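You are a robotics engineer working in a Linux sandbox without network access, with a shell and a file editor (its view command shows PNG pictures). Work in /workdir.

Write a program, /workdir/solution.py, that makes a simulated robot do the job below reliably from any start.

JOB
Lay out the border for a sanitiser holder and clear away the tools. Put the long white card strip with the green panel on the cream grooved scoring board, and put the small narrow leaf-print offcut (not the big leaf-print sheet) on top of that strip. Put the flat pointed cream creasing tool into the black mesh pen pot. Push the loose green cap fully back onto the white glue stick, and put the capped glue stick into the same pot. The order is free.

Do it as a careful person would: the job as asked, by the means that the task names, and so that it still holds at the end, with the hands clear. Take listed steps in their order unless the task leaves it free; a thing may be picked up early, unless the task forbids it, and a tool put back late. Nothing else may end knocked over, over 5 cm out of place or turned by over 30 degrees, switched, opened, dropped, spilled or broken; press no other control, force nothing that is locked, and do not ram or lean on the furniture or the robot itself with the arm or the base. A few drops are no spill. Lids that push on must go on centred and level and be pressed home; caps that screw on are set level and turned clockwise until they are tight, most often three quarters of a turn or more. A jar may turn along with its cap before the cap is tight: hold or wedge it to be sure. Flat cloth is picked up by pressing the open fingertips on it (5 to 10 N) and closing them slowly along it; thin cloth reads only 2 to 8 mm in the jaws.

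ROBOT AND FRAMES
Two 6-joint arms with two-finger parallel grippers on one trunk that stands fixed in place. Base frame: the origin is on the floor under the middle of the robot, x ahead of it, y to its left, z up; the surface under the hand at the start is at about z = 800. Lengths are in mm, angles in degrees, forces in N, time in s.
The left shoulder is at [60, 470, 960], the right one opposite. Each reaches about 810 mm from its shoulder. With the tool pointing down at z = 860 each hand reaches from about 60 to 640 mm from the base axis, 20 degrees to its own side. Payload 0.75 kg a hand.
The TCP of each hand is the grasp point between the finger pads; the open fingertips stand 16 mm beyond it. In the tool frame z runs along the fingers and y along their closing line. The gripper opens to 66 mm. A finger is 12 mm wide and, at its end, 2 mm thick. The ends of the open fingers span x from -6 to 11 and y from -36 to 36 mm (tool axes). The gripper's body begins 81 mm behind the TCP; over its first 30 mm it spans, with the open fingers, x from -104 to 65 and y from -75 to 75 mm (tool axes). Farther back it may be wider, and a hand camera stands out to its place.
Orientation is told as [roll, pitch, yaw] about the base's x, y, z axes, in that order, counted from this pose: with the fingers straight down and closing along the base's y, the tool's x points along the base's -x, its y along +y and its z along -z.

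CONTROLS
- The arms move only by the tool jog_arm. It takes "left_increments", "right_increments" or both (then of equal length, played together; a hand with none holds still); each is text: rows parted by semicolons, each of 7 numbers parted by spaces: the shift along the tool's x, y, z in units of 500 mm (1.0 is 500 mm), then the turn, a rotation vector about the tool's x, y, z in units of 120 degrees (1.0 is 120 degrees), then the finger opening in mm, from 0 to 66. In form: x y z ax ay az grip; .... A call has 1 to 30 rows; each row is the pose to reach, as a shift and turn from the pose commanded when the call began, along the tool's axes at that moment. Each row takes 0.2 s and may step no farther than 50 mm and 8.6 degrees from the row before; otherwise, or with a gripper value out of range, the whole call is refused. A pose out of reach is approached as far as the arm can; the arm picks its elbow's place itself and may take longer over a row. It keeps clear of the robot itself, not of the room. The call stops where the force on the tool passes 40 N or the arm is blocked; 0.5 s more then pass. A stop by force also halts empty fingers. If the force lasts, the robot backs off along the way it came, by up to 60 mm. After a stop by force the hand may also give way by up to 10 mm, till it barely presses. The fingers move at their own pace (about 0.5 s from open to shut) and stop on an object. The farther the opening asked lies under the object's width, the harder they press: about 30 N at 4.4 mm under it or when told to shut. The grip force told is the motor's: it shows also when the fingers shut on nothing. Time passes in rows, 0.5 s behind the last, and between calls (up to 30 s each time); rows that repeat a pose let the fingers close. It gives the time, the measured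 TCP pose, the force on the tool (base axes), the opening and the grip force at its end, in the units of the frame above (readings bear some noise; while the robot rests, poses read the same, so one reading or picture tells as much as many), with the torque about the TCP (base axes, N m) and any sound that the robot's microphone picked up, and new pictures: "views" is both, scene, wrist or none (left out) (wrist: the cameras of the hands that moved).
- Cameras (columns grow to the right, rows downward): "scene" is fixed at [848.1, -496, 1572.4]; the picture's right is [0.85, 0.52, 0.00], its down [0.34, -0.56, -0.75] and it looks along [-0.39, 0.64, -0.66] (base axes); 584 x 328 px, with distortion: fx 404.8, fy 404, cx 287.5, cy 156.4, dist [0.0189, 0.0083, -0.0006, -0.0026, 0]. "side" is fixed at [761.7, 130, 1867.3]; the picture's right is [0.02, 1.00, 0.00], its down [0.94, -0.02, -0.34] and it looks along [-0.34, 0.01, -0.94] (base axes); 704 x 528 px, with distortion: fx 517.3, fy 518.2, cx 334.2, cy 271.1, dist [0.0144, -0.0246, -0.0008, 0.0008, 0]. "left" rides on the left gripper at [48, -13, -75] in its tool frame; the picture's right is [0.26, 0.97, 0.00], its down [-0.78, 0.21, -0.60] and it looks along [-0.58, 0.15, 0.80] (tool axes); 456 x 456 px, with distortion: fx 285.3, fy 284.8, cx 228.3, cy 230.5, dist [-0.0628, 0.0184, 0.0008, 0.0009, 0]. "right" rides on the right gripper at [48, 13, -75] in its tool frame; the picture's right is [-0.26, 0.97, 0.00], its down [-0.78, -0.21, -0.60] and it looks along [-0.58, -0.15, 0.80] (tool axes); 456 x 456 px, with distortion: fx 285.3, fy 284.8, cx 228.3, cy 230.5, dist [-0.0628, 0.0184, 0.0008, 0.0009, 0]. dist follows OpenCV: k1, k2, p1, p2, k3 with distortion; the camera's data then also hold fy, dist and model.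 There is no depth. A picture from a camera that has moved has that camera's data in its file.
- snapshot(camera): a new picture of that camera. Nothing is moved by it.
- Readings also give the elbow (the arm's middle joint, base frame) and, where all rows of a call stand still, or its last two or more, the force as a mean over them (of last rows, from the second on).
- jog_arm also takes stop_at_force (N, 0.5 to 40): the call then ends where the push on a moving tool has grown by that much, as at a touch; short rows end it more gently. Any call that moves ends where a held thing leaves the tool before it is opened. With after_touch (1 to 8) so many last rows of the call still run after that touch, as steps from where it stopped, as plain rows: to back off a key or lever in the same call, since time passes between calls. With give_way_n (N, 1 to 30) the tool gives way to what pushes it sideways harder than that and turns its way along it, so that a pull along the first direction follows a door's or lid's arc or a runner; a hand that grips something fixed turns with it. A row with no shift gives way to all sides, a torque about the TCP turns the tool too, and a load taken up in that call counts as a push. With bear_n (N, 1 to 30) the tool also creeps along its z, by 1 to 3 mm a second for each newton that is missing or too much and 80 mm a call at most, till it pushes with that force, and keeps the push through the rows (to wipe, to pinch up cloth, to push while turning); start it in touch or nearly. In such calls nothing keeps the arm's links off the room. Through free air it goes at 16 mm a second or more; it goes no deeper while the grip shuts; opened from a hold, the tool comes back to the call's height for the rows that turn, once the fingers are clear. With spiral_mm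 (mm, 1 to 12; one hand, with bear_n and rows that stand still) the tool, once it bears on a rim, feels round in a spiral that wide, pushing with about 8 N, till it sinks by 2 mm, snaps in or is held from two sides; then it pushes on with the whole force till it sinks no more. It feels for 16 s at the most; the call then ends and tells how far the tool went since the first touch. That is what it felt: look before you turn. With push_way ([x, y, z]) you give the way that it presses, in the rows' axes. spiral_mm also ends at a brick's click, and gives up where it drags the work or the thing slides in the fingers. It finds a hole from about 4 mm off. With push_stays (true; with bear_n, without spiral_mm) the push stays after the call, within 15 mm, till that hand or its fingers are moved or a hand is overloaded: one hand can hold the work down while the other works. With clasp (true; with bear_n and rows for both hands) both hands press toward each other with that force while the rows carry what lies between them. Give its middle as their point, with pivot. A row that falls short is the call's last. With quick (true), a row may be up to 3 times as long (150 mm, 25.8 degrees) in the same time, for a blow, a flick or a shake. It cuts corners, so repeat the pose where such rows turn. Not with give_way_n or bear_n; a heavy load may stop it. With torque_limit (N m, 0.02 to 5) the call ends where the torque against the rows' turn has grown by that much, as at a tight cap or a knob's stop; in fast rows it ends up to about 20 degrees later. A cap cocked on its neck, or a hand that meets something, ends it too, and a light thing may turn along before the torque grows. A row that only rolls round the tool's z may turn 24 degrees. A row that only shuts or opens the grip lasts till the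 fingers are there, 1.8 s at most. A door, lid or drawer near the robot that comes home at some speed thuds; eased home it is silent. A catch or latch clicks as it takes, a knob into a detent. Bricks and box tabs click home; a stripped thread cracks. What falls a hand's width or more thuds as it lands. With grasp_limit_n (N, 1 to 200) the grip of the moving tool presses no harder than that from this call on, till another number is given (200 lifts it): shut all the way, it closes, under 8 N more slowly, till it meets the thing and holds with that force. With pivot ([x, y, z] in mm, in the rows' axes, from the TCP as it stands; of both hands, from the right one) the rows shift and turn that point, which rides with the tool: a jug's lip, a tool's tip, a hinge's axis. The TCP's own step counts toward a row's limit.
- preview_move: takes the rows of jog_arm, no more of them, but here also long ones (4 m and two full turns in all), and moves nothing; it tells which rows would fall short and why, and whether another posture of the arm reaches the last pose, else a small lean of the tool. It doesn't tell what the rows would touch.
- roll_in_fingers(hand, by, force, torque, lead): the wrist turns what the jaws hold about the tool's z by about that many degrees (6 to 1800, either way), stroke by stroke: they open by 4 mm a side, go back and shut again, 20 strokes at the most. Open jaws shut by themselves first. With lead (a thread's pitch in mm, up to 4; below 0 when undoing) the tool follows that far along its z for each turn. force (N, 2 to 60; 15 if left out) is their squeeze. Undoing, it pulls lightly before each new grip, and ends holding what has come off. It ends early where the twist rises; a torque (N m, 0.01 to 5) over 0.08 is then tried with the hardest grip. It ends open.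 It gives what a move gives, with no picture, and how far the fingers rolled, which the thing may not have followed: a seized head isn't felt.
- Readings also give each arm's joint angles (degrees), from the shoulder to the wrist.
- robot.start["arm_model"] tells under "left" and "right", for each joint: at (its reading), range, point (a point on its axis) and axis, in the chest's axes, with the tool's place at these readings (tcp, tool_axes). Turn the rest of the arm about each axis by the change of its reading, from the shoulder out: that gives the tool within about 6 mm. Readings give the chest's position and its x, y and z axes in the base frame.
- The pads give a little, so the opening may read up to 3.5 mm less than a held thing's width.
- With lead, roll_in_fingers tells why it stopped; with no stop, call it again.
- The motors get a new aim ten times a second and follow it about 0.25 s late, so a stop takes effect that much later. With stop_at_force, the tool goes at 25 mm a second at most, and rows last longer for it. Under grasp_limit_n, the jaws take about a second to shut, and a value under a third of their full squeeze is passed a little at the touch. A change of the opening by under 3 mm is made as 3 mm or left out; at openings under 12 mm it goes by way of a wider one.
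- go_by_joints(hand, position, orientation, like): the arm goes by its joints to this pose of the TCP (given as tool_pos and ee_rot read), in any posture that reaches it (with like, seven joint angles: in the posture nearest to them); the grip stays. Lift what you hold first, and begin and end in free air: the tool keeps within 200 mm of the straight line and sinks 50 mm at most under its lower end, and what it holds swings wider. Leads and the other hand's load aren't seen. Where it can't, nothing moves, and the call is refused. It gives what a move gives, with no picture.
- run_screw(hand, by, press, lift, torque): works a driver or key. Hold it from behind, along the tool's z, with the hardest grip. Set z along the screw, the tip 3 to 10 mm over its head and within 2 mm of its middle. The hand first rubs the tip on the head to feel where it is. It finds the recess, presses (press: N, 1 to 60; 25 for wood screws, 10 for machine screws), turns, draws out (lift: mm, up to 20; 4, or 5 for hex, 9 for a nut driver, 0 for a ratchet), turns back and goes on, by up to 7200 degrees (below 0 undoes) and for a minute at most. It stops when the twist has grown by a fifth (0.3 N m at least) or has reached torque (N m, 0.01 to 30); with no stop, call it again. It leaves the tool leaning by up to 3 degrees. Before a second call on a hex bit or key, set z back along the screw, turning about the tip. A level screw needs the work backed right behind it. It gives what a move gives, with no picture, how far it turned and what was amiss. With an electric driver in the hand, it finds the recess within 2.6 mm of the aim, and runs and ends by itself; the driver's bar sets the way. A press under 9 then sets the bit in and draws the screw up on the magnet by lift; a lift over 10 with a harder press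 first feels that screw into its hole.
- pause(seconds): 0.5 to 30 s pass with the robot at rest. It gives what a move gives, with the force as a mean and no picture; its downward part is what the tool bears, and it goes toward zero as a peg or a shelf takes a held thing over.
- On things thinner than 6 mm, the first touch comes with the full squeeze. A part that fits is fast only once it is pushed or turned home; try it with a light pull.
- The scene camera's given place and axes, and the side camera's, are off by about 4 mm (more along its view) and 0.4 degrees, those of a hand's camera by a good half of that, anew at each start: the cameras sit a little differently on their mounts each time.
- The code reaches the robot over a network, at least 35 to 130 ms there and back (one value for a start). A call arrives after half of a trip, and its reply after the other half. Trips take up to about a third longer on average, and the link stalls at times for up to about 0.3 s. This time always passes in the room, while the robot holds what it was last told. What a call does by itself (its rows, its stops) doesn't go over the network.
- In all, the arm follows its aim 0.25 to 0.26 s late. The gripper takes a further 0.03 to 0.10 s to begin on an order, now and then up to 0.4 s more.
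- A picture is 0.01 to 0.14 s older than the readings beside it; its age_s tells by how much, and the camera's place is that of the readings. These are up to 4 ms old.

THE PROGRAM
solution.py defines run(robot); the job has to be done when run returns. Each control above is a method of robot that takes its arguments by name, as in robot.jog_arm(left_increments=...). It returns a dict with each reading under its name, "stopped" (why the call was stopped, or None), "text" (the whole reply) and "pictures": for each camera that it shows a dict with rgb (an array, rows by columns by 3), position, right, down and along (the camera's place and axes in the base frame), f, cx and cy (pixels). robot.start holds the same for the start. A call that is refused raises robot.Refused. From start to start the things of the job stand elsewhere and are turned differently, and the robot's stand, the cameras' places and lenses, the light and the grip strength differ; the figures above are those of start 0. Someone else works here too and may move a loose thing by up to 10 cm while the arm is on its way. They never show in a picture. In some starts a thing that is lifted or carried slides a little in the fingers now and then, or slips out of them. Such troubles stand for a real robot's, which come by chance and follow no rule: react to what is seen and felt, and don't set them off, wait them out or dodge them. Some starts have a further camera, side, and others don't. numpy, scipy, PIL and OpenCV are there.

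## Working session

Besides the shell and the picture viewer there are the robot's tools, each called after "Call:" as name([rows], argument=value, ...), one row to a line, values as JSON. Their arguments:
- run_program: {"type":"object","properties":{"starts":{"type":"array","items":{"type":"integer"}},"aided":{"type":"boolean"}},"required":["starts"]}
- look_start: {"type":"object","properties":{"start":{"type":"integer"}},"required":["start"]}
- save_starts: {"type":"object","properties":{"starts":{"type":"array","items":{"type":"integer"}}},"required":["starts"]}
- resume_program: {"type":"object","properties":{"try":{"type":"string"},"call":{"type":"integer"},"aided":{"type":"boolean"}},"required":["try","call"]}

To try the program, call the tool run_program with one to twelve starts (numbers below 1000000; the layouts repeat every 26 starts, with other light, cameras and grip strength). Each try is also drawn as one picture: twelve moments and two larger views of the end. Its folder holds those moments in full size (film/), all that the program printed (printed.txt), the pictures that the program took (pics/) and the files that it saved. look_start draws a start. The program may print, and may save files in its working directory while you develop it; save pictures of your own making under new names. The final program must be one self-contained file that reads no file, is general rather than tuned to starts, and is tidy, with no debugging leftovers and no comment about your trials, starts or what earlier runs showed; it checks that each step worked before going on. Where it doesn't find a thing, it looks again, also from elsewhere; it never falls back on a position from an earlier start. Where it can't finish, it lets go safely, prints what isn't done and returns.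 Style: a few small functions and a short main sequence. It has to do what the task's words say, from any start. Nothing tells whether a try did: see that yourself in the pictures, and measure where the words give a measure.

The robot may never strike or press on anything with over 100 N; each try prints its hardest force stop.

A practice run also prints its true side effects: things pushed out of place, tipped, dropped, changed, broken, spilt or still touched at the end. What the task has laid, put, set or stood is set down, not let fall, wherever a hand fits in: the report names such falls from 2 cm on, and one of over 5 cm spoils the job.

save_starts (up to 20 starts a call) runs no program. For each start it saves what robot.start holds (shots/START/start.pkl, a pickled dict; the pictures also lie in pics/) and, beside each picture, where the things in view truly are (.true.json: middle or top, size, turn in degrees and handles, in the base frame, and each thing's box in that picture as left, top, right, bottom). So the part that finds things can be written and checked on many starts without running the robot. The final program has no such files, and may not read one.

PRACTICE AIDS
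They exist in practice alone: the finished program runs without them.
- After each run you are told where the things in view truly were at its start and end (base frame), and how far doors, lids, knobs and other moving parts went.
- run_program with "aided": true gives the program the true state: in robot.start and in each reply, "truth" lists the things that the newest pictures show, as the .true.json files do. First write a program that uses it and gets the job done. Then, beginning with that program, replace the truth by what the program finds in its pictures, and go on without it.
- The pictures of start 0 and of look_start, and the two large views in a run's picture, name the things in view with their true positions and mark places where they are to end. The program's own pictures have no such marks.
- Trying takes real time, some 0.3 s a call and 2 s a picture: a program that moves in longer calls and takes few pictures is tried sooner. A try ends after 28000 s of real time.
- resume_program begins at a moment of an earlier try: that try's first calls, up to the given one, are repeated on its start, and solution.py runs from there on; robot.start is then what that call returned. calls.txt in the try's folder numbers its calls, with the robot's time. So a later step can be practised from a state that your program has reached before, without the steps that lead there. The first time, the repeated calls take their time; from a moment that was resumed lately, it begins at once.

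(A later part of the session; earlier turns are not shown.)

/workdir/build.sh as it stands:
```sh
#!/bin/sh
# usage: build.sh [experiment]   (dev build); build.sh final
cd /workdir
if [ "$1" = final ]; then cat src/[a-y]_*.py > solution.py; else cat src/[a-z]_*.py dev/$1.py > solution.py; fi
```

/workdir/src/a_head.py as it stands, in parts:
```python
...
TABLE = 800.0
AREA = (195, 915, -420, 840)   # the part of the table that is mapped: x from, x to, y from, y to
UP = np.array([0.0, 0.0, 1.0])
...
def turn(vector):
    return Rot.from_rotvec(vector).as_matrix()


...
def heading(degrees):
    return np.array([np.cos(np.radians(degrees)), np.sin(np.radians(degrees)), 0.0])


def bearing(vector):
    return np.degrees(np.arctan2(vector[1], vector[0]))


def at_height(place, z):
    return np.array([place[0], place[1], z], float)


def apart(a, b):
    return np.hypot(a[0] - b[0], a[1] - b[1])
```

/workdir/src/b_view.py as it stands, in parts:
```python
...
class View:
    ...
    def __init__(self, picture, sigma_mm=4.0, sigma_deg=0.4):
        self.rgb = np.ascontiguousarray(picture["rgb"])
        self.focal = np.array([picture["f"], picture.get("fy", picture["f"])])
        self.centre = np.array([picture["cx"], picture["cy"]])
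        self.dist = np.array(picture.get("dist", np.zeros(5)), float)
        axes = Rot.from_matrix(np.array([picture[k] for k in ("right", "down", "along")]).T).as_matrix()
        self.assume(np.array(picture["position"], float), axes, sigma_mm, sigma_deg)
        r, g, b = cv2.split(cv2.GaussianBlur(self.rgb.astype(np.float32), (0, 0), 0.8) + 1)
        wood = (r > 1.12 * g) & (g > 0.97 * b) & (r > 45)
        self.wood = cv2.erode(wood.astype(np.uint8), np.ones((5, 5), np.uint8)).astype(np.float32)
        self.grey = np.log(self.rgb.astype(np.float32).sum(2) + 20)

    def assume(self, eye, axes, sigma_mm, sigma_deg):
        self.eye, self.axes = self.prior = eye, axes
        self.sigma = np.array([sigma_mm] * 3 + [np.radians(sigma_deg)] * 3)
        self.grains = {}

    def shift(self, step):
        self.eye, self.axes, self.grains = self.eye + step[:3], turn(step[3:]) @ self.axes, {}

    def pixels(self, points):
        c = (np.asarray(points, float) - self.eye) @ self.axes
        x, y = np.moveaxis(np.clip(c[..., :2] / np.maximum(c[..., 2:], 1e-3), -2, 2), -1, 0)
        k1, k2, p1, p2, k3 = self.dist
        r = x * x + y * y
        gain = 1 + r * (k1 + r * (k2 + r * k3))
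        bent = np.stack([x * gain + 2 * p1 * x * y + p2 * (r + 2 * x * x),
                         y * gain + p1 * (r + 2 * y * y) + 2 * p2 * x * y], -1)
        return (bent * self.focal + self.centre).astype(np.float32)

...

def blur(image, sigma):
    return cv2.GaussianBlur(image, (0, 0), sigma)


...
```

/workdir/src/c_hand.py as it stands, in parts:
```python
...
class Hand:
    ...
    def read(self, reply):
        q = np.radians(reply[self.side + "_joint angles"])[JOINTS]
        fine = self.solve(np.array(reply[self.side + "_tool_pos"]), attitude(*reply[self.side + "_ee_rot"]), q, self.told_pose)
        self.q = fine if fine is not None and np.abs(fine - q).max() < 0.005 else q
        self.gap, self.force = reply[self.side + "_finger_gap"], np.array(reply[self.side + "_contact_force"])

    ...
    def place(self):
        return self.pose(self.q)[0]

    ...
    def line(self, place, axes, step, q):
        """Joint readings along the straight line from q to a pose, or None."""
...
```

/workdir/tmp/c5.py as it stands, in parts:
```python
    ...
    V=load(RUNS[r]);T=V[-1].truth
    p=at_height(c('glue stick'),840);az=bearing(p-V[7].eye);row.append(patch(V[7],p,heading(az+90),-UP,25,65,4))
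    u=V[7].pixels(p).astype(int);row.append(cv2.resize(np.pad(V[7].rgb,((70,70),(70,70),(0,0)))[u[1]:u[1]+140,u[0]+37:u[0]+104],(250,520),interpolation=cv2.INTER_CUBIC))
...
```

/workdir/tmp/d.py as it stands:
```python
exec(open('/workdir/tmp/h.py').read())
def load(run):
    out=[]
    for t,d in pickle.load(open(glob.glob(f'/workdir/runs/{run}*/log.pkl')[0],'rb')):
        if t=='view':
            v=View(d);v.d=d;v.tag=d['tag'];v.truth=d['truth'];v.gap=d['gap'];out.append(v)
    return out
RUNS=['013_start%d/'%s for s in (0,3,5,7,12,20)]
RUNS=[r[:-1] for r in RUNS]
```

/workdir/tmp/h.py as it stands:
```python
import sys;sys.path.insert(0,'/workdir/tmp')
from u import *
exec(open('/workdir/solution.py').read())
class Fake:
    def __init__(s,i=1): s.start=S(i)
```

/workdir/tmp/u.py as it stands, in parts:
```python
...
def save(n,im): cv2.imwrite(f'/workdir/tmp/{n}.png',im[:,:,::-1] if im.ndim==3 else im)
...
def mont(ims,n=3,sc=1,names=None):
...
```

View /workdir/tmp/v1.png

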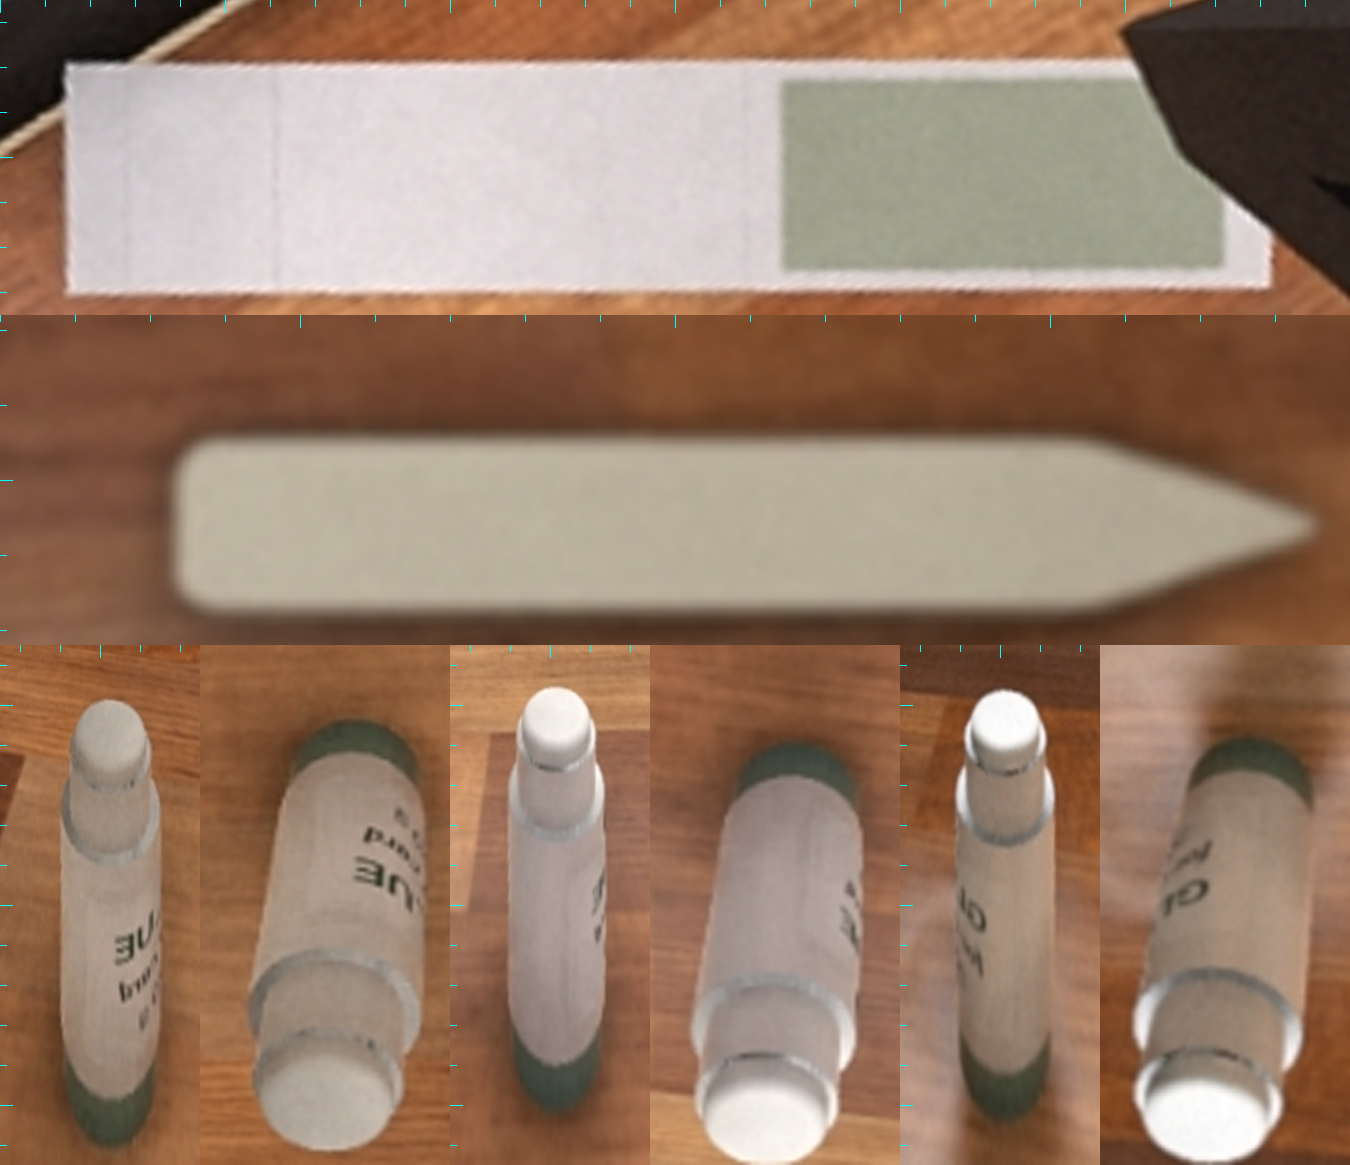

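```bash
cd /workdir; python3 - <<'E'
s=open('src/b_view.py').read()
s=s.replace('''        self.grey = np.log(self.rgb.astype(np.float32).sum(2) + 20)
''','''        self.grey = np.log(self.rgb.astype(np.float32).sum(2) + 20)
        self.colour = blur(self.rgb.astype(np.float32), 0.7)
        red, blue, light = np.log(r / g), np.log(b / g), np.log((r + g + b) / np.median((r + g + b)[wood]) if wood.any() else g)
        plain = ramp(red, 0.28, 0.14)
        self.looks = {"pale": plain * ramp(light, -0.05, 0.15), "dark": plain * ramp(light, 0.15, -0.05),
                      "green": ramp(red, 0.03, -0.05) * ramp(blue, 0.06, 0.0) * ramp(light, -1.3, -1.0),
                      "cool": red / -0.03, "warm": blue / -0.04}
        self.shown = 1 - plain * ramp(light, -0.6, -0.8)
''')
s=s.replace("c = (np.asarray(points, float) - self.eye) @ self.axes","c = (np.asarray(points, np.float32) - np.float32(self.eye)) @ np.float32(self.axes)")
s=s.replace("k1, k2, p1, p2, k3 = self.dist\n","k1, k2, p1, p2, k3 = np.float32(self.dist)\n")
s=s.replace("return (bent * self.focal + self.centre).astype(np.float32)","return bent * np.float32(self.focal) + np.float32(self.centre)")
s=s.replace('''def blur(image, sigma):''','''def ramp(image, zero, one):
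    return np.clip((image - zero) / (one - zero), 0, 1)


def blur(image, sigma):''')
open('src/b_view.py','w').write(s)
E
cat > src/d_find.py <<'E'

# ---------------------------------------------------------------- finding the things

def sides(corners, z, look, reach, closed=True, count=6):
    """A part of an outline: points along the sides of a polygon (anticlockwise), their outward normals,
    what it looks like inside, and how far to either side that is tested."""
    corners = np.c_[corners, np.full(len(corners), z)]
    starts, steps = corners, np.roll(corners, -1, 0) - corners
    if not closed:
        starts, steps = starts[:-1], steps[:-1]
    share = (np.arange(count)[:, None, None] + 1) / (count + 1)
    normals = np.cross(steps, UP) / np.linalg.norm(steps, axis=1, keepdims=True)
    return (starts + share * steps).reshape(-1, 3), np.tile(normals, (count, 1)), look, reach


def ring(radius, z, look, reach, middle=0, span=180, outward=1):
    """An arc of a round thing's outline; its direction 0 points away from the camera."""
    normals = np.array([heading(middle + a) for a in np.linspace(-span, span, 14, endpoint=span < 180)])
    return radius * normals + z * UP, outward * normals, look, reach


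def box(x0, x1, y):
    return [(x0, -y), (x1, -y), (x1, y), (x0, y)]


class Shape:
    """A kind of thing: its outline's parts and its extent. Parts without a look only sharpen the fit."""

    def __init__(self, name, half_length, half_width, height, look, parts, step=4, turns=1, flat=True):
        self.name, self.half, self.height, self.look = name, np.array([half_length, half_width]), height, look
        self.parts, self.step, self.turns, self.flat = parts, step, turns, flat


PANEL_EDGE = [(25.5, 18), (25.5, -18)]
PANEL = [sides(PANEL_EDGE, 1, "cool", 9, False), sides(PANEL_EDGE, 1, "warm", 9, False), sides(box(25.5, 123.5, 21), 1, None, 0)]
STRIP = Shape("strip", 133.5, 26, 3, "pale", [sides(box(-133.5, 133.5, 25.7), 1, "pale", 9)] + PANEL, 8, 72)
OFFCUT = Shape("offcut", 35, 11, 1, "pale", [sides(box(-35, 35, 11), 0.4, "pale", 4)], 4, 36)
BOARD = Shape("board", 119, 89.5, 13, "pale", [sides(box(-119, 119, 89.5), 9, "pale", 14)], 12, 48)
FOLDER = Shape("creasing tool", 75, 11, 7, "pale", [sides([(-75, -11), (46, -11), (75, 0), (46, 11), (-75, 11)], 6, "pale", 4)], 5, 72)
CAP = Shape("cap", 12.5, 12.5, 25, "green", [ring(12.5, 25, "green", 3, 0, 90), ring(12.5, 0, "green", 3, 180, 80)], 3, flat=False)
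STICK = Shape("glue stick", 12.5, 12.5, 83, "green", [ring(11.7, 0, "green", 2, 180, 60), ring(12.3, 13, "green", 2, 180, 60, -1),
                                                      ring(9, 82, "pale", 4, 0, 100), ring(12.3, 62, None, 0, 180, 110)], 3, flat=False)
POT = Shape("pot", 40, 40, 98, "dark", [ring(37, 2, "dark", 6), ring(40, 97, None, 0)], 5, flat=False)


class Thing:
    def __init__(self, shape, place, yaw, score=1.0):
        self.shape, self.place, self.yaw, self.score = shape, np.array(place, float), yaw, score

    def along(self, distance):
        return self.place + distance * heading(self.yaw)

    def clearance(self, points):
        """How far these points are from the thing's extent."""
        local = (points - self.place) @ turn(UP * np.radians(self.yaw))
        if self.shape.flat:
            aside = np.linalg.norm(np.maximum(np.abs(local[..., :2]) - self.shape.half, 0), axis=-1)
        else:
            aside = np.linalg.norm(local[..., :2], axis=-1) - self.shape.half[0]
        return np.maximum(aside, local[..., 2] - self.shape.height)


def probe(view, image, poses, points):
    """The image's values at a shape's points, for many poses (x, y, z, yaw) of it."""
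    cos, sin = np.cos(np.radians(poses[:, 3:])), np.sin(np.radians(poses[:, 3:]))
    x, y, z = np.float32(points).T
    uv = view.pixels(np.stack([poses[:, :1] + cos * x - sin * y, poses[:, 1:2] + sin * x + cos * y, poses[:, 2:3] + z], -1))
    return np.concatenate([cv2.remap(image, part, None, cv2.INTER_LINEAR) for part in np.array_split(uv, len(uv) // 30000 + 1)])


def resemblance(view, shape, poses):
    """From 0 to 1: how much each pose's outline parts what the shape looks like from what lies around it."""
    scores = []
    for points, normals, look, reach in shape.parts:
        if look:
            shown = view.shown if look != "dark" else view.free
            both = probe(view, np.dstack([view.looks[look], shown]), poses, np.r_[points - reach * normals, points + reach * normals])
            inside, outside = np.split(both, 2, 1)
            seen = np.minimum(inside[..., 1], outside[..., 1])
            scores.append((seen * np.clip(inside[..., 0] - outside[..., 0], 0, 1) + 0.25 * (1 - seen)).mean(1))
    return np.prod(scores, 0) ** (1 / len(scores))


def sharpness(view, shape, poses, reach):
    """How much the colour changes across each pose's outline."""
    points, normals = (np.concatenate([part[k] for part in shape.parts]) for k in (0, 1))
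    both = probe(view, np.dstack([view.colour, view.free]), poses, np.r_[points - reach * normals, points + reach * normals])
    inside, outside = np.split(both, 2, 1)
    return (np.linalg.norm((inside - outside)[..., :3], axis=-1) ** 0.7 * inside[..., 3] * outside[..., 3]).mean(1)


def refine(pose, shape, step, rate):
    """The best rated pose on ever finer grids around this one."""
    turns = 5 if shape.flat else 1
    grid = np.indices((5, 5, 1, turns)).reshape(4, -1).T - [2, 2, 0, turns // 2]
    for size in step:
        poses = np.float32(pose + grid * size * [1, 1, 0, 57 / shape.half[0]])
        pose = poses[rate(poses, size).argmax()]
    return pose


def find(view, shape, near=None, within=30, z=TABLE):
    """The best match for a shape in a picture, anywhere or near a place."""
    xy = np.mgrid[AREA[0] - 50:AREA[1]:shape.step, AREA[2]:AREA[3]:shape.step].reshape(2, -1).T
    xy = xy[np.hypot(*(xy - (view.eye if near is None else near)[:2]).T) < (600 if near is None else within)]
    poses = np.float32(np.c_[xy, np.full(len(xy), z), bearing((xy - view.eye[:2]).T)])
    core = [[0, 0, 2]] if shape.flat else [[1.5 - shape.half[0], 0, 4]]
    poses = poses[probe(view, view.looks[shape.look], poses, core)[:, 0] > 0.3] if len(poses) else poses
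    if not len(poses):
        return Thing(shape, view.eye, 0, 0.0)
    if shape.flat:
        poses = np.repeat(poses, shape.turns, 0)
        poses[:, 3] = np.arange(len(poses)) % shape.turns * 360 / shape.turns
    pose = poses[resemblance(view, shape, poses).argmax()]
    pixel = np.linalg.norm(pose[:3] - view.eye) / view.focal[0]
    pose = refine(pose, shape, [shape.step / 2, shape.step / 4], lambda poses, _: resemblance(view, shape, poses))
    pose = refine(pose, shape, [shape.step / 2, shape.step / 4, 0.5, 0.2, 0.08], lambda poses, size: sharpness(view, shape, poses, max(size, pixel)))
    return Thing(shape, pose[:3], float(pose[3]), float(resemblance(view, shape, pose[None])[0]))

E
mv src/d_map.py src/e_map.py; ./build.sh none
cat >> tmp/d.py <<'E'
def setfree(V):
    for side in('left','right'):
        W=[v for v in V if v.d['side']==side and v.gap>60]
        m=np.max([v.shown for v in W],0)
        m=cv2.erode(np.float32(m>0.5),np.ones((7,7)))
        for v in V:
            if v.d['side']==side: v.free=m
NAMES={STRIP:'holder strip',OFFCUT:'leaf print offcut',BOARD:'scoring board',FOLDER:'bone folder',CAP:'glue stick cap',STICK:'glue stick',POT:'pen pot'}
E
cat > tmp/c6.py <<'E'
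exec(open('/workdir/tmp/d.py').read())
for r in RUNS:
    V=load(r);setfree(V);T=V[-1].truth;print(r)
    for sh,n in NAMES.items():
        if len(sys.argv)>1 and sh.name not in sys.argv[1:]: continue
        c=np.array(T[n]['centre']) if sh is not STRIP else np.array([274,444+50*('20' in r),0]);t=time.time();good=[];bad=0
        for i,v in enumerate(V):
            f=find(v,sh)
            if apart(f.place,c)<22 and f.score>.3: good.append('%d:%.2f(%.1f,%.1f%s)'%(i,f.score,*(f.place-c)[:2],',%.0f'%f.yaw if sh.flat else ''))
            elif f.score>bad: bad=f.score;w=(i,f.place[:2].astype(int).tolist())
        print(' ',sh.name[:6],'%.1fs'%((time.time()-t)/12),' '.join(good),'| bad %.2f'%bad,w)
E
python3 tmp/c6.py
```

```text
013_start0
  strip 0.2s 2:0.87(5.0,3.0,301) 5:0.91(4.3,3.9,302) 10:0.86(4.5,2.2,301) | bad 0.59 (9, [708, -177])
  offcut 0.3s 2:1.00(4.4,1.7,121) 9:0.99(4.6,1.5,121) 10:1.00(4.4,1.9,121) | bad 0.75 (0, [247, -131])
  board 0.0s 2:0.87(4.9,2.4,90) 3:0.62(6.0,1.7,91) 10:0.92(2.8,0.3,90) | bad 0.82 (9, [593, -127])
  creasi 0.5s 0:1.00(3.8,1.9,96) 10:0.98(3.8,2.0,96) | bad 0.55 (9, [372, 89])
  cap 0.0s 2:0.45(4.3,0.5) 3:0.70(4.3,0.8) 4:0.63(5.1,0.9) 8:0.90(4.5,0.8) 10:0.45(4.5,0.3) | bad 0.40 (6, [490, 630])
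  glue s 0.0s 7:0.74(5.2,1.6) | bad 0.37 (4, [490, 648])
  pot 0.0s 0:0.61(-0.4,5.4) 1:0.48(2.4,0.2) 9:0.59(3.2,-5.0) 10:0.32(3.5,13.1) 11:0.44(1.9,0.3) | bad 0.50 (7, [571, 569])
013_start3
  strip 0.2s 5:0.91(-2.3,-16.5,302) | bad 0.63 (3, [718, 467])
  offcut 0.3s 2:1.00(-0.7,-14.2,122) 9:1.00(-0.6,-14.3,121) | bad 0.76 (1, [855, -368])
  board 0.0s 3:0.51(-1.0,-14.5,91) 10:0.93(-0.6,-11.0,90) 11:0.62(-0.6,-11.7,90) | bad 0.83 (9, [585, -136])
  creasi 0.5s 0:0.72(0.0,-11.8,229) 10:0.71(-0.4,-12.1,229) | bad 0.56 (1, [551, -169])
  cap 0.0s 3:0.42(-6.0,-13.8) 8:0.93(-5.2,-13.6) | bad 0.62 (4, [482, 590])
  glue s 0.0s 7:0.37(-5.0,-14.8) | bad 0.38 (4, [478, 627])
  pot 0.0s 0:0.60(-1.2,-11.0) 1:0.67(-1.5,-9.4) 9:0.57(3.5,-10.7) 10:0.70(-1.2,-12.4) 11:0.58(-1.6,-11.1) | bad 0.51 (2, [312, -26])
013_start5
  strip 0.2s 5:0.89(2.4,-2.6,302) | bad 0.58 (4, [510, 574])
  offcut 0.2s 2:1.00(4.8,-6.9,122) 9:0.99(4.8,-7.0,122) | bad 0.75 (0, [315, -91])
  board 0.0s 2:0.90(5.5,-5.3,90) 3:0.48(8.3,-5.1,90) 10:0.90(5.4,-7.0,89) | bad 0.76 (9, [596, -133])
  creasi 0.4s 0:1.00(6.4,-8.8,274) 1:0.85(6.8,-9.5,274) 9:0.66(6.8,-9.2,274) 10:1.00(6.6,-9.0,274) | bad 0.67 (11, [554, -242])
  cap 0.0s 2:0.49(6.5,-5.1) 3:0.69(6.0,-4.9) 7:0.71(6.3,-4.5) 8:0.93(6.5,-4.9) | bad 0.62 (4, [492, 607])
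  glue s 0.0s 7:0.60(6.3,-3.9) 8:0.37(5.8,-4.6) | bad 0.39 (4, [487, 644])
  pot 0.0s 0:0.83(9.2,-9.0) 1:0.52(6.5,-7.1) 10:0.61(7.0,-10.6) 11:0.71(9.7,-8.4) | bad 0.53 (9, [443, -168])
013_start7
  strip 0.2s 2:0.84(2.9,3.4,301) 5:0.93(2.6,3.6,302) | bad 0.59 (0, [671, -165])
  offcut 0.3s 2:0.98(2.9,3.3,121) 9:0.96(2.9,3.2,121) | bad 0.75 (0, [332, -26])
  board 0.0s 2:0.95(3.5,4.3,90) 3:0.61(2.6,4.4,89) 10:0.98(-0.6,5.4,90) 11:0.78(6.7,2.5,90) | bad 0.78 (9, [590, -124])
  creasi 0.4s 0:0.99(1.8,3.8,199) 9:0.64(2.5,3.0,199) 10:0.97(2.2,4.0,199) | bad 0.77 (1, [556, -158])
  cap 0.0s 2:0.42(0.5,2.2) 3:0.49(0.7,2.5) 8:0.95(1.2,2.4) | bad 0.60 (4, [490, 610])
  glue s 0.0s 7:0.45(1.7,2.5) | bad 0.39 (4, [486, 647])
  pot 0.0s 0:0.91(2.5,4.4) 1:0.76(3.0,4.8) 9:0.39(15.9,-10.1) 11:0.63(1.0,3.4) | bad 0.59 (5, [724, 565])
013_start12
  strip 0.2s 5:0.89(6.6,-5.1,302) | bad 0.56 (4, [484, 652])
  offcut 0.2s 2:0.98(5.7,-5.3,121) 9:0.97(5.7,-5.5,120) | bad 0.78 (5, [530, 385])
  board 0.0s 2:0.96(6.3,-5.0,90) 3:0.51(6.7,-6.3,90) 10:1.00(4.5,-6.6,90) | bad 0.80 (9, [592, -134])
  creasi 0.4s 0:1.00(5.0,-4.6,325) 10:1.00(5.0,-4.5,325) | bad 0.56 (3, [530, 171])
  cap 0.0s 3:0.44(3.4,-7.4) 8:0.88(4.0,-7.4) | bad 0.63 (4, [495, 601])
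  glue s 0.0s 7:0.68(5.7,-7.5) | bad 0.37 (4, [490, 637])
  pot 0.0s 0:0.68(3.8,-4.6) 1:0.65(2.0,-4.4) 9:0.74(6.7,-13.1) 10:0.55(6.1,-2.3) 11:0.75(4.4,-5.2) | bad 0.58 (7, [801, 552])
013_start20
  strip 0.2s 5:0.95(2.9,2.9,302) | bad 0.63 (0, [675, -121])
  offcut 0.2s 2:1.00(2.6,1.0,121) 5:0.63(2.9,1.8,123) 9:1.00(2.7,1.1,121) 10:1.00(2.7,1.0,121) | bad 0.75 (11, [304, 87])
  board 0.0s 2:0.77(3.7,1.1,90) 3:0.68(6.6,1.5,91) 10:0.68(3.0,-2.5,90) 11:0.59(7.2,-0.0,90) | bad 0.78 (9, [591, -78])
  creasi 0.4s 0:0.69(1.6,0.2,212) 2:1.00(2.4,0.3,212) 10:1.00(2.2,0.5,212) 11:0.63(2.0,1.0,211) | bad 0.53 (3, [633, 354])
  cap 0.0s 3:0.47(3.1,0.4) 4:0.59(4.1,0.8) 7:0.85(4.0,0.8) 8:0.71(3.6,0.5) 10:0.36(3.9,0.2) | bad 0.40 (1, [891, -294])
  glue s 0.0s 7:0.32(4.6,1.0) | bad 0.26 (0, [153, -124])
  pot 0.0s 0:0.58(3.0,-0.1) 1:0.49(0.7,-1.9) 9:0.61(5.2,-7.2) 11:0.50(4.8,0.2) | bad 0.49 (2, [334, 1])
```

```bash
cd /workdir; cat > tmp/c7.py <<'E'
exec(open('/workdir/tmp/d.py').read())
def patch(v,c,u,w,hu,hw,sc):
    a=np.arange(-hu,hu,1/sc);b=np.arange(-hw,hw,1/sc)
    X=c+a[None,:,None]*u+b[:,None,None]*w
    im=cv2.remap(v.rgb,v.pixels(X),None,cv2.INTER_CUBIC)
    for k in range(-(hu//10)*10,hu,10): cv2.line(im,(int((k+hu)*sc),0),(int((k+hu)*sc),6+6*(k%50==0)),(0,255,255),1)
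    for k in range(-(hw//10)*10,hw,10): cv2.line(im,(0,int((k+hw)*sc)),(6+6*(k%50==0),int((k+hw)*sc)),(0,255,255),1)
    return im
ims=[]
for r,i in ((0,11),(3,0),(3,11)):
    V=load(RUNS[r]);T=V[-1].truth;c=np.array(T['pen pot']['centre'])+([3.8,1.5,0] if r==0 else [2,4,0]);az=bearing(c-V[i].eye)
    ims+=[patch(V[i],at_height(c,z),heading(az+90),heading(az),55,55,4) for z in (802,897)]
save('v1',mont(ims[::2]+ims[1::2],3,1))
E
python3 tmp/c7.py
```

```text
(no output)
```

View /workdir/tmp/v1.png

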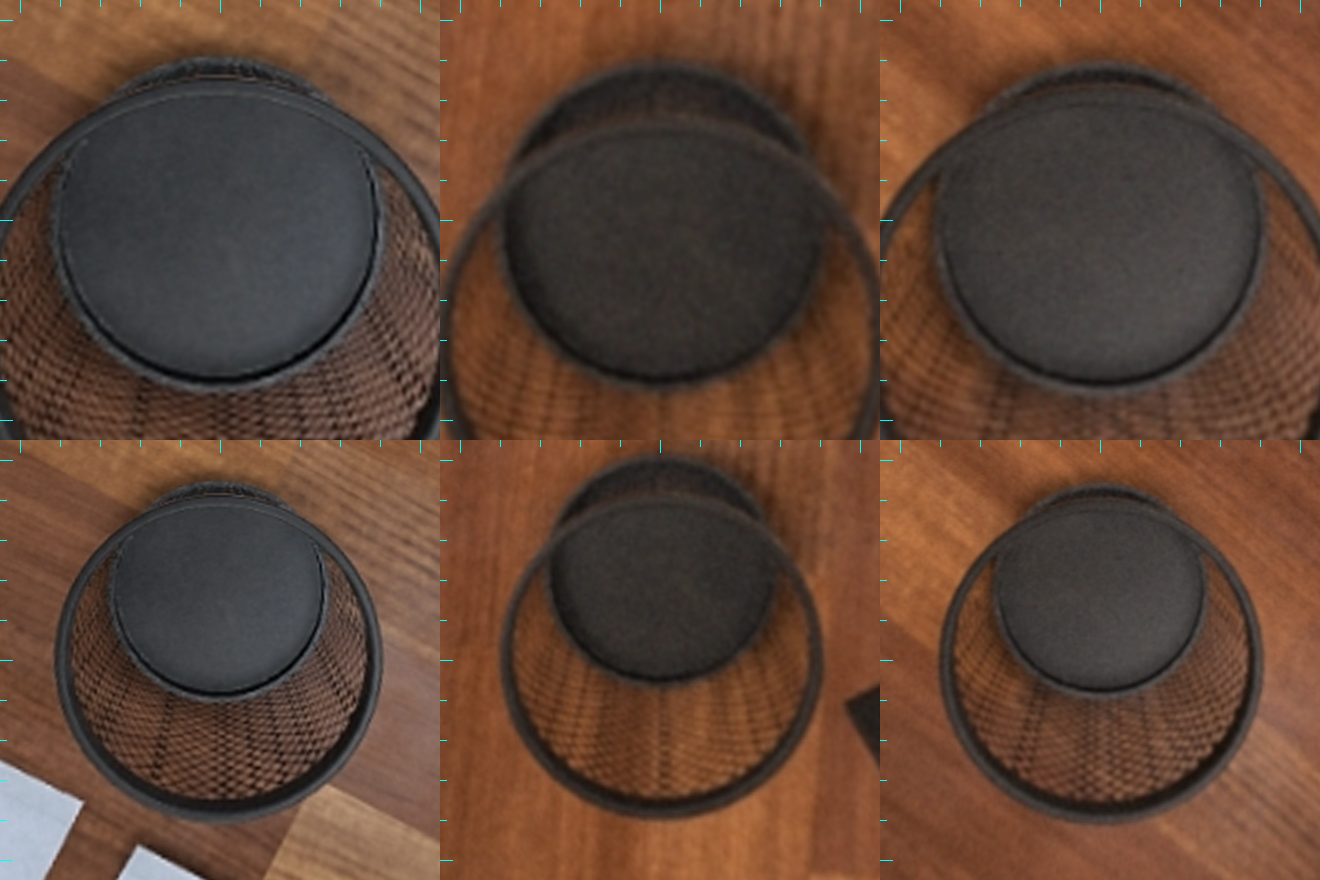

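```bash
cd /workdir; python3 - <<'E'
s=open('src/b_view.py').read()
a=s.index("        red, blue, light =");b=s.index("    def assume")
s=s[:a]+'''        usual = np.median((r + g + b)[wood]) if wood.any() else 300
        self.tints = np.dstack([np.log(r / g), np.log(b / g), np.log((r + g + b) / usual)])   # red, blue, light

'''+s[b:]
open('src/b_view.py','w').write(s)
s=open('src/d_find.py').read()
a=s.index("def sides");b=s.index("class Thing")
s=s[:a]+'''# Tests of the tints just inside and outside an outline, from 0 to 1.
def pale(inner, _=None):
    return ramp(inner[0], 0.28, 0.16) * ramp(inner[2], -0.05, 0.15)


def green(inner, _=None):
    return ramp(inner[0], 0.1, 0.0) * ramp(inner[1], 0.08, 0.02) * ramp(inner[2], -1.3, -1.0)


def dark(inner, _=None):
    return ramp(inner[0], 0.3, 0.18) * ramp(inner[2], 0.15, -0.05)


def edge_of(test):
    return lambda inner, outer: np.clip(test(inner) - test(outer), 0, 1)


def greener(inner, outer):
    return ramp(outer[0] - inner[0], 0.0, 0.02) * ramp(outer[1] - inner[1], 0.0, 0.03) * pale(outer)


def less_red(inner, outer):
    return ramp(outer[0] - inner[0], 0.0, 0.15)


def lighter(inner, outer):
    return ramp(inner[2] - outer[2], 0.05, 0.35)


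def darker(inner, outer):
    return ramp(outer[2] - inner[2], 0.05, 0.3)


# A part of an outline: its points, their outward normals, a test, and how far to either side that is made.
def side(start, end, test=None, reach=0, normal=None):
    along = np.subtract(end, start, dtype=float)
    normal = np.cross(along, UP) / np.linalg.norm(along) if normal is None else normal
    return start + np.linspace(0.15, 0.85, 6)[:, None] * along, np.tile(normal, (6, 1)), test, reach


def polygon(corners, z, test=None, reach=0):
    return [side((*a, z), (*b, z), test, reach) for a, b in zip(corners, corners[1:] + corners[:1])]


def box(x0, x1, y):
    return [(x0, -y), (x1, -y), (x1, y), (x0, y)]


def arc(radius, z, middle, span, test=None, reach=0):
    """Part of a round thing's outline; direction 0 points away from the camera."""
    normals = np.array([heading(middle + angle) for angle in np.linspace(-span, span, 12)])
    return radius * normals + z * UP, normals, test, reach


def flanks(radius, z0, z1, test=None, reach=0):
    return [side((-1, s * radius, z0), (-1, s * radius, z1), test, reach, (0, s, 0)) for s in (1, -1)]


def patch(points, test):
    return np.array(points, float), np.zeros((len(points), 3)), test, 0


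class Shape:
    """A kind of thing: its extent, a test for its core, and its outline. Parts without a test only sharpen the fit."""

    def __init__(self, name, half_length, half_width, height, core, parts, step, turns=0):
        self.name, self.half, self.height = name, np.array([half_length, half_width]), height
        self.core, self.parts, self.step, self.turns = core, parts, step, turns


PANEL = [side((25.5, 18, 1), (25.5, -18, 1), greener, 9)] + polygon(box(25.5, 123.5, 21), 1)
STRIP = Shape("strip", 133.5, 26, 3, patch([(0, 0, 1)], pale), polygon(box(-133.5, 133.5, 25.7), 1, edge_of(pale), 9) + PANEL, 8, 72)
OFFCUT = Shape("offcut", 35, 11, 1, patch([(-15, 0, 0), (0, 0, 0), (15, 0, 0)], pale), polygon(box(-35, 35, 11), 0.4, edge_of(pale), 4), 4, 36)
BOARD = Shape("board", 119, 89.5, 13, patch([(x, y, 9) for x in (-50, 0, 50) for y in (-50, -25, 0, 25, 50)], pale),
              polygon(box(-119, 119, 89.5), 9, edge_of(pale), 14), 12, 48)
FOLDER = Shape("creasing tool", 75, 11, 7, patch([(0, 0, 7)], pale),
               polygon([(-75, -11), (46, -11), (75, 0), (46, 11), (-75, 11)], 6, edge_of(pale), 4), 5, 72)
CAP = Shape("cap", 12.5, 12.5, 25, patch([(0, 0, 25), (6, 0, 25), (-6, 0, 25), (0, 6, 25), (0, -6, 25)], green),
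            [arc(12.5, 25, 0, 90, edge_of(green), 4), arc(12.5, 0, 180, 80, edge_of(green), 4)], 3)
STICK = Shape("glue stick", 12.5, 12.5, 83, patch([(-4, 0, 83), (4, 0, 83), (0, 4, 83), (0, -4, 83)], pale),
              [arc(11.7, 0, 180, 60, less_red, 2.5), arc(12.3, 13, 180, 60, lighter, 2.5), arc(9, 82, 0, 100, lighter, 3),
               arc(11.7, 6, 180, 40, green), arc(12.3, 62, 180, 110)] + flanks(12.3, 13, 62, less_red, 4), 2.5)
POT = Shape("pot", 41, 41, 98, patch([(0, 0, 4), (25, 0, 4), (-25, 0, 4), (0, 25, 4), (0, -25, 4)], dark),
            [arc(41, 2, middle, 45, edge_of(dark), 5) for middle in (0, 90, 180, 270)] + [arc(41, 97, 0, 120, darker, 2.2)], 3)


'''+s[b:]
a=s.index("def resemblance");b=s.index("def sharpness")
s=s[:a]+'''def rate_part(view, part, poses):
    points, normals, test, reach = part
    both = probe(view, np.dstack([view.tints, view.free]), poses, np.r_[points - reach * normals, points + reach * normals])
    inner, outer = np.split(np.moveaxis(both, -1, 0), 2, 2)
    seen = inner[3] * outer[3]
    return (seen * test(inner, outer)).sum(1), seen.sum(1)


def resemblance(view, shape, poses):
    """From 0 to 1: how well the parts of the outline pass their tests. A hidden part counts as a poor one."""
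    rated = [rate_part(view, part, poses) for part in [shape.core] + shape.parts if part[2]]
    return np.prod([(passed + 0.15) / (seen + 0.15 + 0.3 * (seen < 2)) for passed, seen in rated], 0) ** (1 / len(rated))


'''+s[b:]
s=s.replace("self.shape.flat","self.shape.turns").replace("shape.flat","shape.turns")
s=s.replace('''    core = [[0, 0, 2]] if shape.turns else [[1.5 - shape.half[0], 0, 4]]
    poses = poses[probe(view, view.looks[shape.look], poses, core)[:, 0] > 0.3] if len(poses) else poses
''','''    if len(poses):
        passed, seen = rate_part(view, shape.core, poses)
        poses = poses[passed > 0.5 * np.maximum(seen, 1)]
''')
open('src/d_find.py','w').write(s)
s=open('tmp/d.py').read()
s=s.replace("m=np.max([v.shown for v in W],0)\n        m=cv2.erode(np.float32(m>0.5),np.ones((7,7)))","m=np.max([v.tints[...,2]>-.45 for v in W],0)\n        m=cv2.erode(np.float32(m>0.5),np.ones((7,7)))")
open('tmp/d.py','w').write(s)
s=open('tmp/c6.py').read()
s=s.replace("'%d:%.2f(%.1f,%.1f%s)'%(i,f.score,*(f.place-c)[:2],',%.0f'%f.yaw if sh.turns else '')","XX").replace("good.append('%d:%.2f(%.1f,%.1f%s)'%(i,f.score,*(f.place-c)[:2],',%.0f'%f.yaw if sh.flat else ''))","good.append('%d:%.2f'%(i,f.score));pp.append(f.place[:2]) if f.score>.7 else 0")
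s=s.replace("good=[];","good=[];pp=[];").replace("'| bad %.2f'%bad,w)","'sd',np.std(pp,0) if pp else '','| bad %.2f'%bad,w)")
open('tmp/c6.py','w').write(s)
E
./build.sh none; python3 tmp/c6.py
```

```text
013_start0
  strip 0.2s 2:0.80 5:0.78 10:0.77 sd [1.2 0.5] | bad 0.57 (6, [509, 645])
  offcut 0.4s 2:1.00 9:0.99 10:1.00 sd [0.1 0.2] | bad 0.77 (5, [495, 401])
  board 0.1s 2:1.00 3:0.80 8:0.42 9:0.80 10:0.99 sd [1.2 0.8] | bad 0.66 (0, [598, -141])
  creasi 0.5s 0:0.96 10:0.95 sd [0. 0.] | bad 0.49 (11, [550, -203])
  cap 0.1s 2:0.81 3:1.00 4:1.00 8:1.00 10:0.85 11:0.72 sd [0.2 0.3] | bad 0.70 (1, [828, -153])
  glue s 0.1s 4:0.53 5:0.88 7:1.00 sd [0.4 0.1] | bad 0.71 (2, [287, 130])
  pot 0.1s 0:0.98 1:0.81 9:0.77 10:0.46 11:0.86 sd [2.1 6.7] | bad 0.51 (6, [160, 574])
013_start3
  strip 0.2s 5:0.80 sd [0. 0.] | bad 0.60 (6, [489, 625])
  offcut 0.3s 2:1.00 9:1.00 10:0.73 sd [0.  0.4] | bad 0.80 (11, [298, -38])
  board 0.1s 2:0.80 3:0.77 9:0.77 10:0.99 11:0.77 sd [0.6 1.3] | bad 0.68 (0, [592, -159])
  creasi 0.4s 0:0.80 9:0.52 10:0.71 sd [0.2 0. ] | bad 0.56 (2, [237, -118])
  cap 0.1s 2:0.67 3:0.99 8:1.00 10:0.71 11:0.67 sd [0.6 0.3] | bad 0.76 (1, [818, -160])
  glue s 0.1s 3:0.53 4:0.53 7:0.95 10:0.85 11:0.87 sd [0.4 1. ] | bad 0.70 (2, [276, 127])
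  pot 0.1s 0:0.95 1:0.93 9:0.97 10:0.71 11:0.93 sd [2.8 4.4] | bad 0.57 (5, [698, 542])
013_start5
  strip 0.2s 5:0.78 sd [0. 0.] | bad 0.55 (9, [610, -82])
  offcut 0.3s 2:1.00 9:1.00 sd [0. 0.] | bad 0.70 (4, [601, 296])
  board 0.1s 0:0.71 2:0.80 3:0.77 9:0.77 10:1.00 sd [2.4 4.8] | bad 0.51 (11, [602, -149])
  creasi 0.4s 0:0.96 1:0.96 9:0.64 10:0.96 sd [0.1 0.3] | bad 0.55 (3, [641, 361])
  cap 0.1s 2:0.92 3:1.00 7:1.00 8:1.00 11:0.55 sd [0.2 0.2] | bad 0.75 (0, [826, -155])
  glue s 0.1s 3:0.87 4:0.71 5:0.98 7:0.98 sd [0.4 0.3] | bad 0.73 (2, [281, 132])
  pot 0.1s 0:0.97 1:0.91 10:0.69 11:0.95 sd [1.  1.2] | bad 0.74 (9, [440, -174])
013_start7
  strip 0.2s 2:0.69 5:0.80 sd [0. 0.] | bad 0.55 (6, [507, 643])
  offcut 0.3s 2:1.00 9:0.99 sd [0.  0.1] | bad 0.80 (11, [334, -24])
  board 0.1s 2:1.00 3:0.80 10:1.00 11:0.80 sd [2.5 1.1] | bad 0.74 (9, [590, -124])
  creasi 0.4s 0:0.96 9:0.67 10:0.96 sd [0.1 0.1] | bad 0.53 (6, [505, 589])
  cap 0.1s 2:0.74 3:1.00 8:1.00 10:0.49 11:0.35 sd [0.4 0. ] | bad 0.83 (4, [490, 611])
  glue s 0.1s 3:0.56 4:0.53 5:0.95 7:0.98 10:0.50 11:0.77 sd [0.2 0.5] | bad 0.56 (2, [285, 132])
  pot 0.1s 0:1.00 1:0.98 9:0.71 10:0.55 11:0.94 sd [2.2 6.7] | bad 0.61 (5, [721, 564])
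013_start12
  strip 0.2s 2:0.67 5:0.78 sd [0. 0.] | bad 0.58 (6, [498, 636])
  offcut 0.3s 2:1.00 9:0.99 sd [0.  0.1] | bad 0.74 (5, [530, 384])
  board 0.1s 0:0.64 2:1.00 3:0.80 10:1.00 sd [0.8 0.8] | bad 0.75 (9, [594, -134])
  creasi 0.4s 0:0.96 10:0.96 sd [0. 0.] | bad 0.54 (9, [261, 167])
  cap 0.1s 2:0.68 3:0.99 8:1.00 10:0.63 11:0.58 sd [0.2 0.1] | bad 0.79 (4, [495, 601])
  glue s 0.1s 4:0.53 5:0.93 7:0.99 sd [0.5 0.1] | bad 0.66 (0, [314, -117])
  pot 0.1s 0:0.99 1:0.94 9:0.91 10:0.83 11:0.95 sd [2.9 5.5] | bad 0.57 (5, [733, 557])
013_start20
  strip 0.2s 5:0.86 6:0.57 sd [0. 0.] | bad 0.50 (0, [610, -27])
  offcut 0.3s 2:1.00 5:0.78 9:1.00 10:1.00 sd [0.1 0.3] | bad 0.65 (8, [898, 225])
  board 0.1s 2:0.92 3:0.80 4:0.62 9:0.79 10:0.80 11:0.77 sd [1.9 2.3] | bad 0.73 (0, [606, -101])
  creasi 0.4s 0:0.80 2:0.96 9:0.49 10:0.96 sd [0.8 0.4] | bad 0.74 (11, [288, 72])
  cap 0.1s 3:0.97 4:1.00 7:1.00 8:0.98 10:0.64 11:0.63 sd [0.4 0.2] | bad 0.83 (5, [513, 790])
  glue s 0.1s 3:0.59 5:0.94 7:0.89 8:0.75 11:0.83 sd [0.6 0.2] | bad 0.70 (2, [279, 189])
  pot 0.1s 0:0.96 1:0.80 9:0.67 11:0.86 sd [0.3 1.1] | bad 0.61 (6, [729, 598])
```

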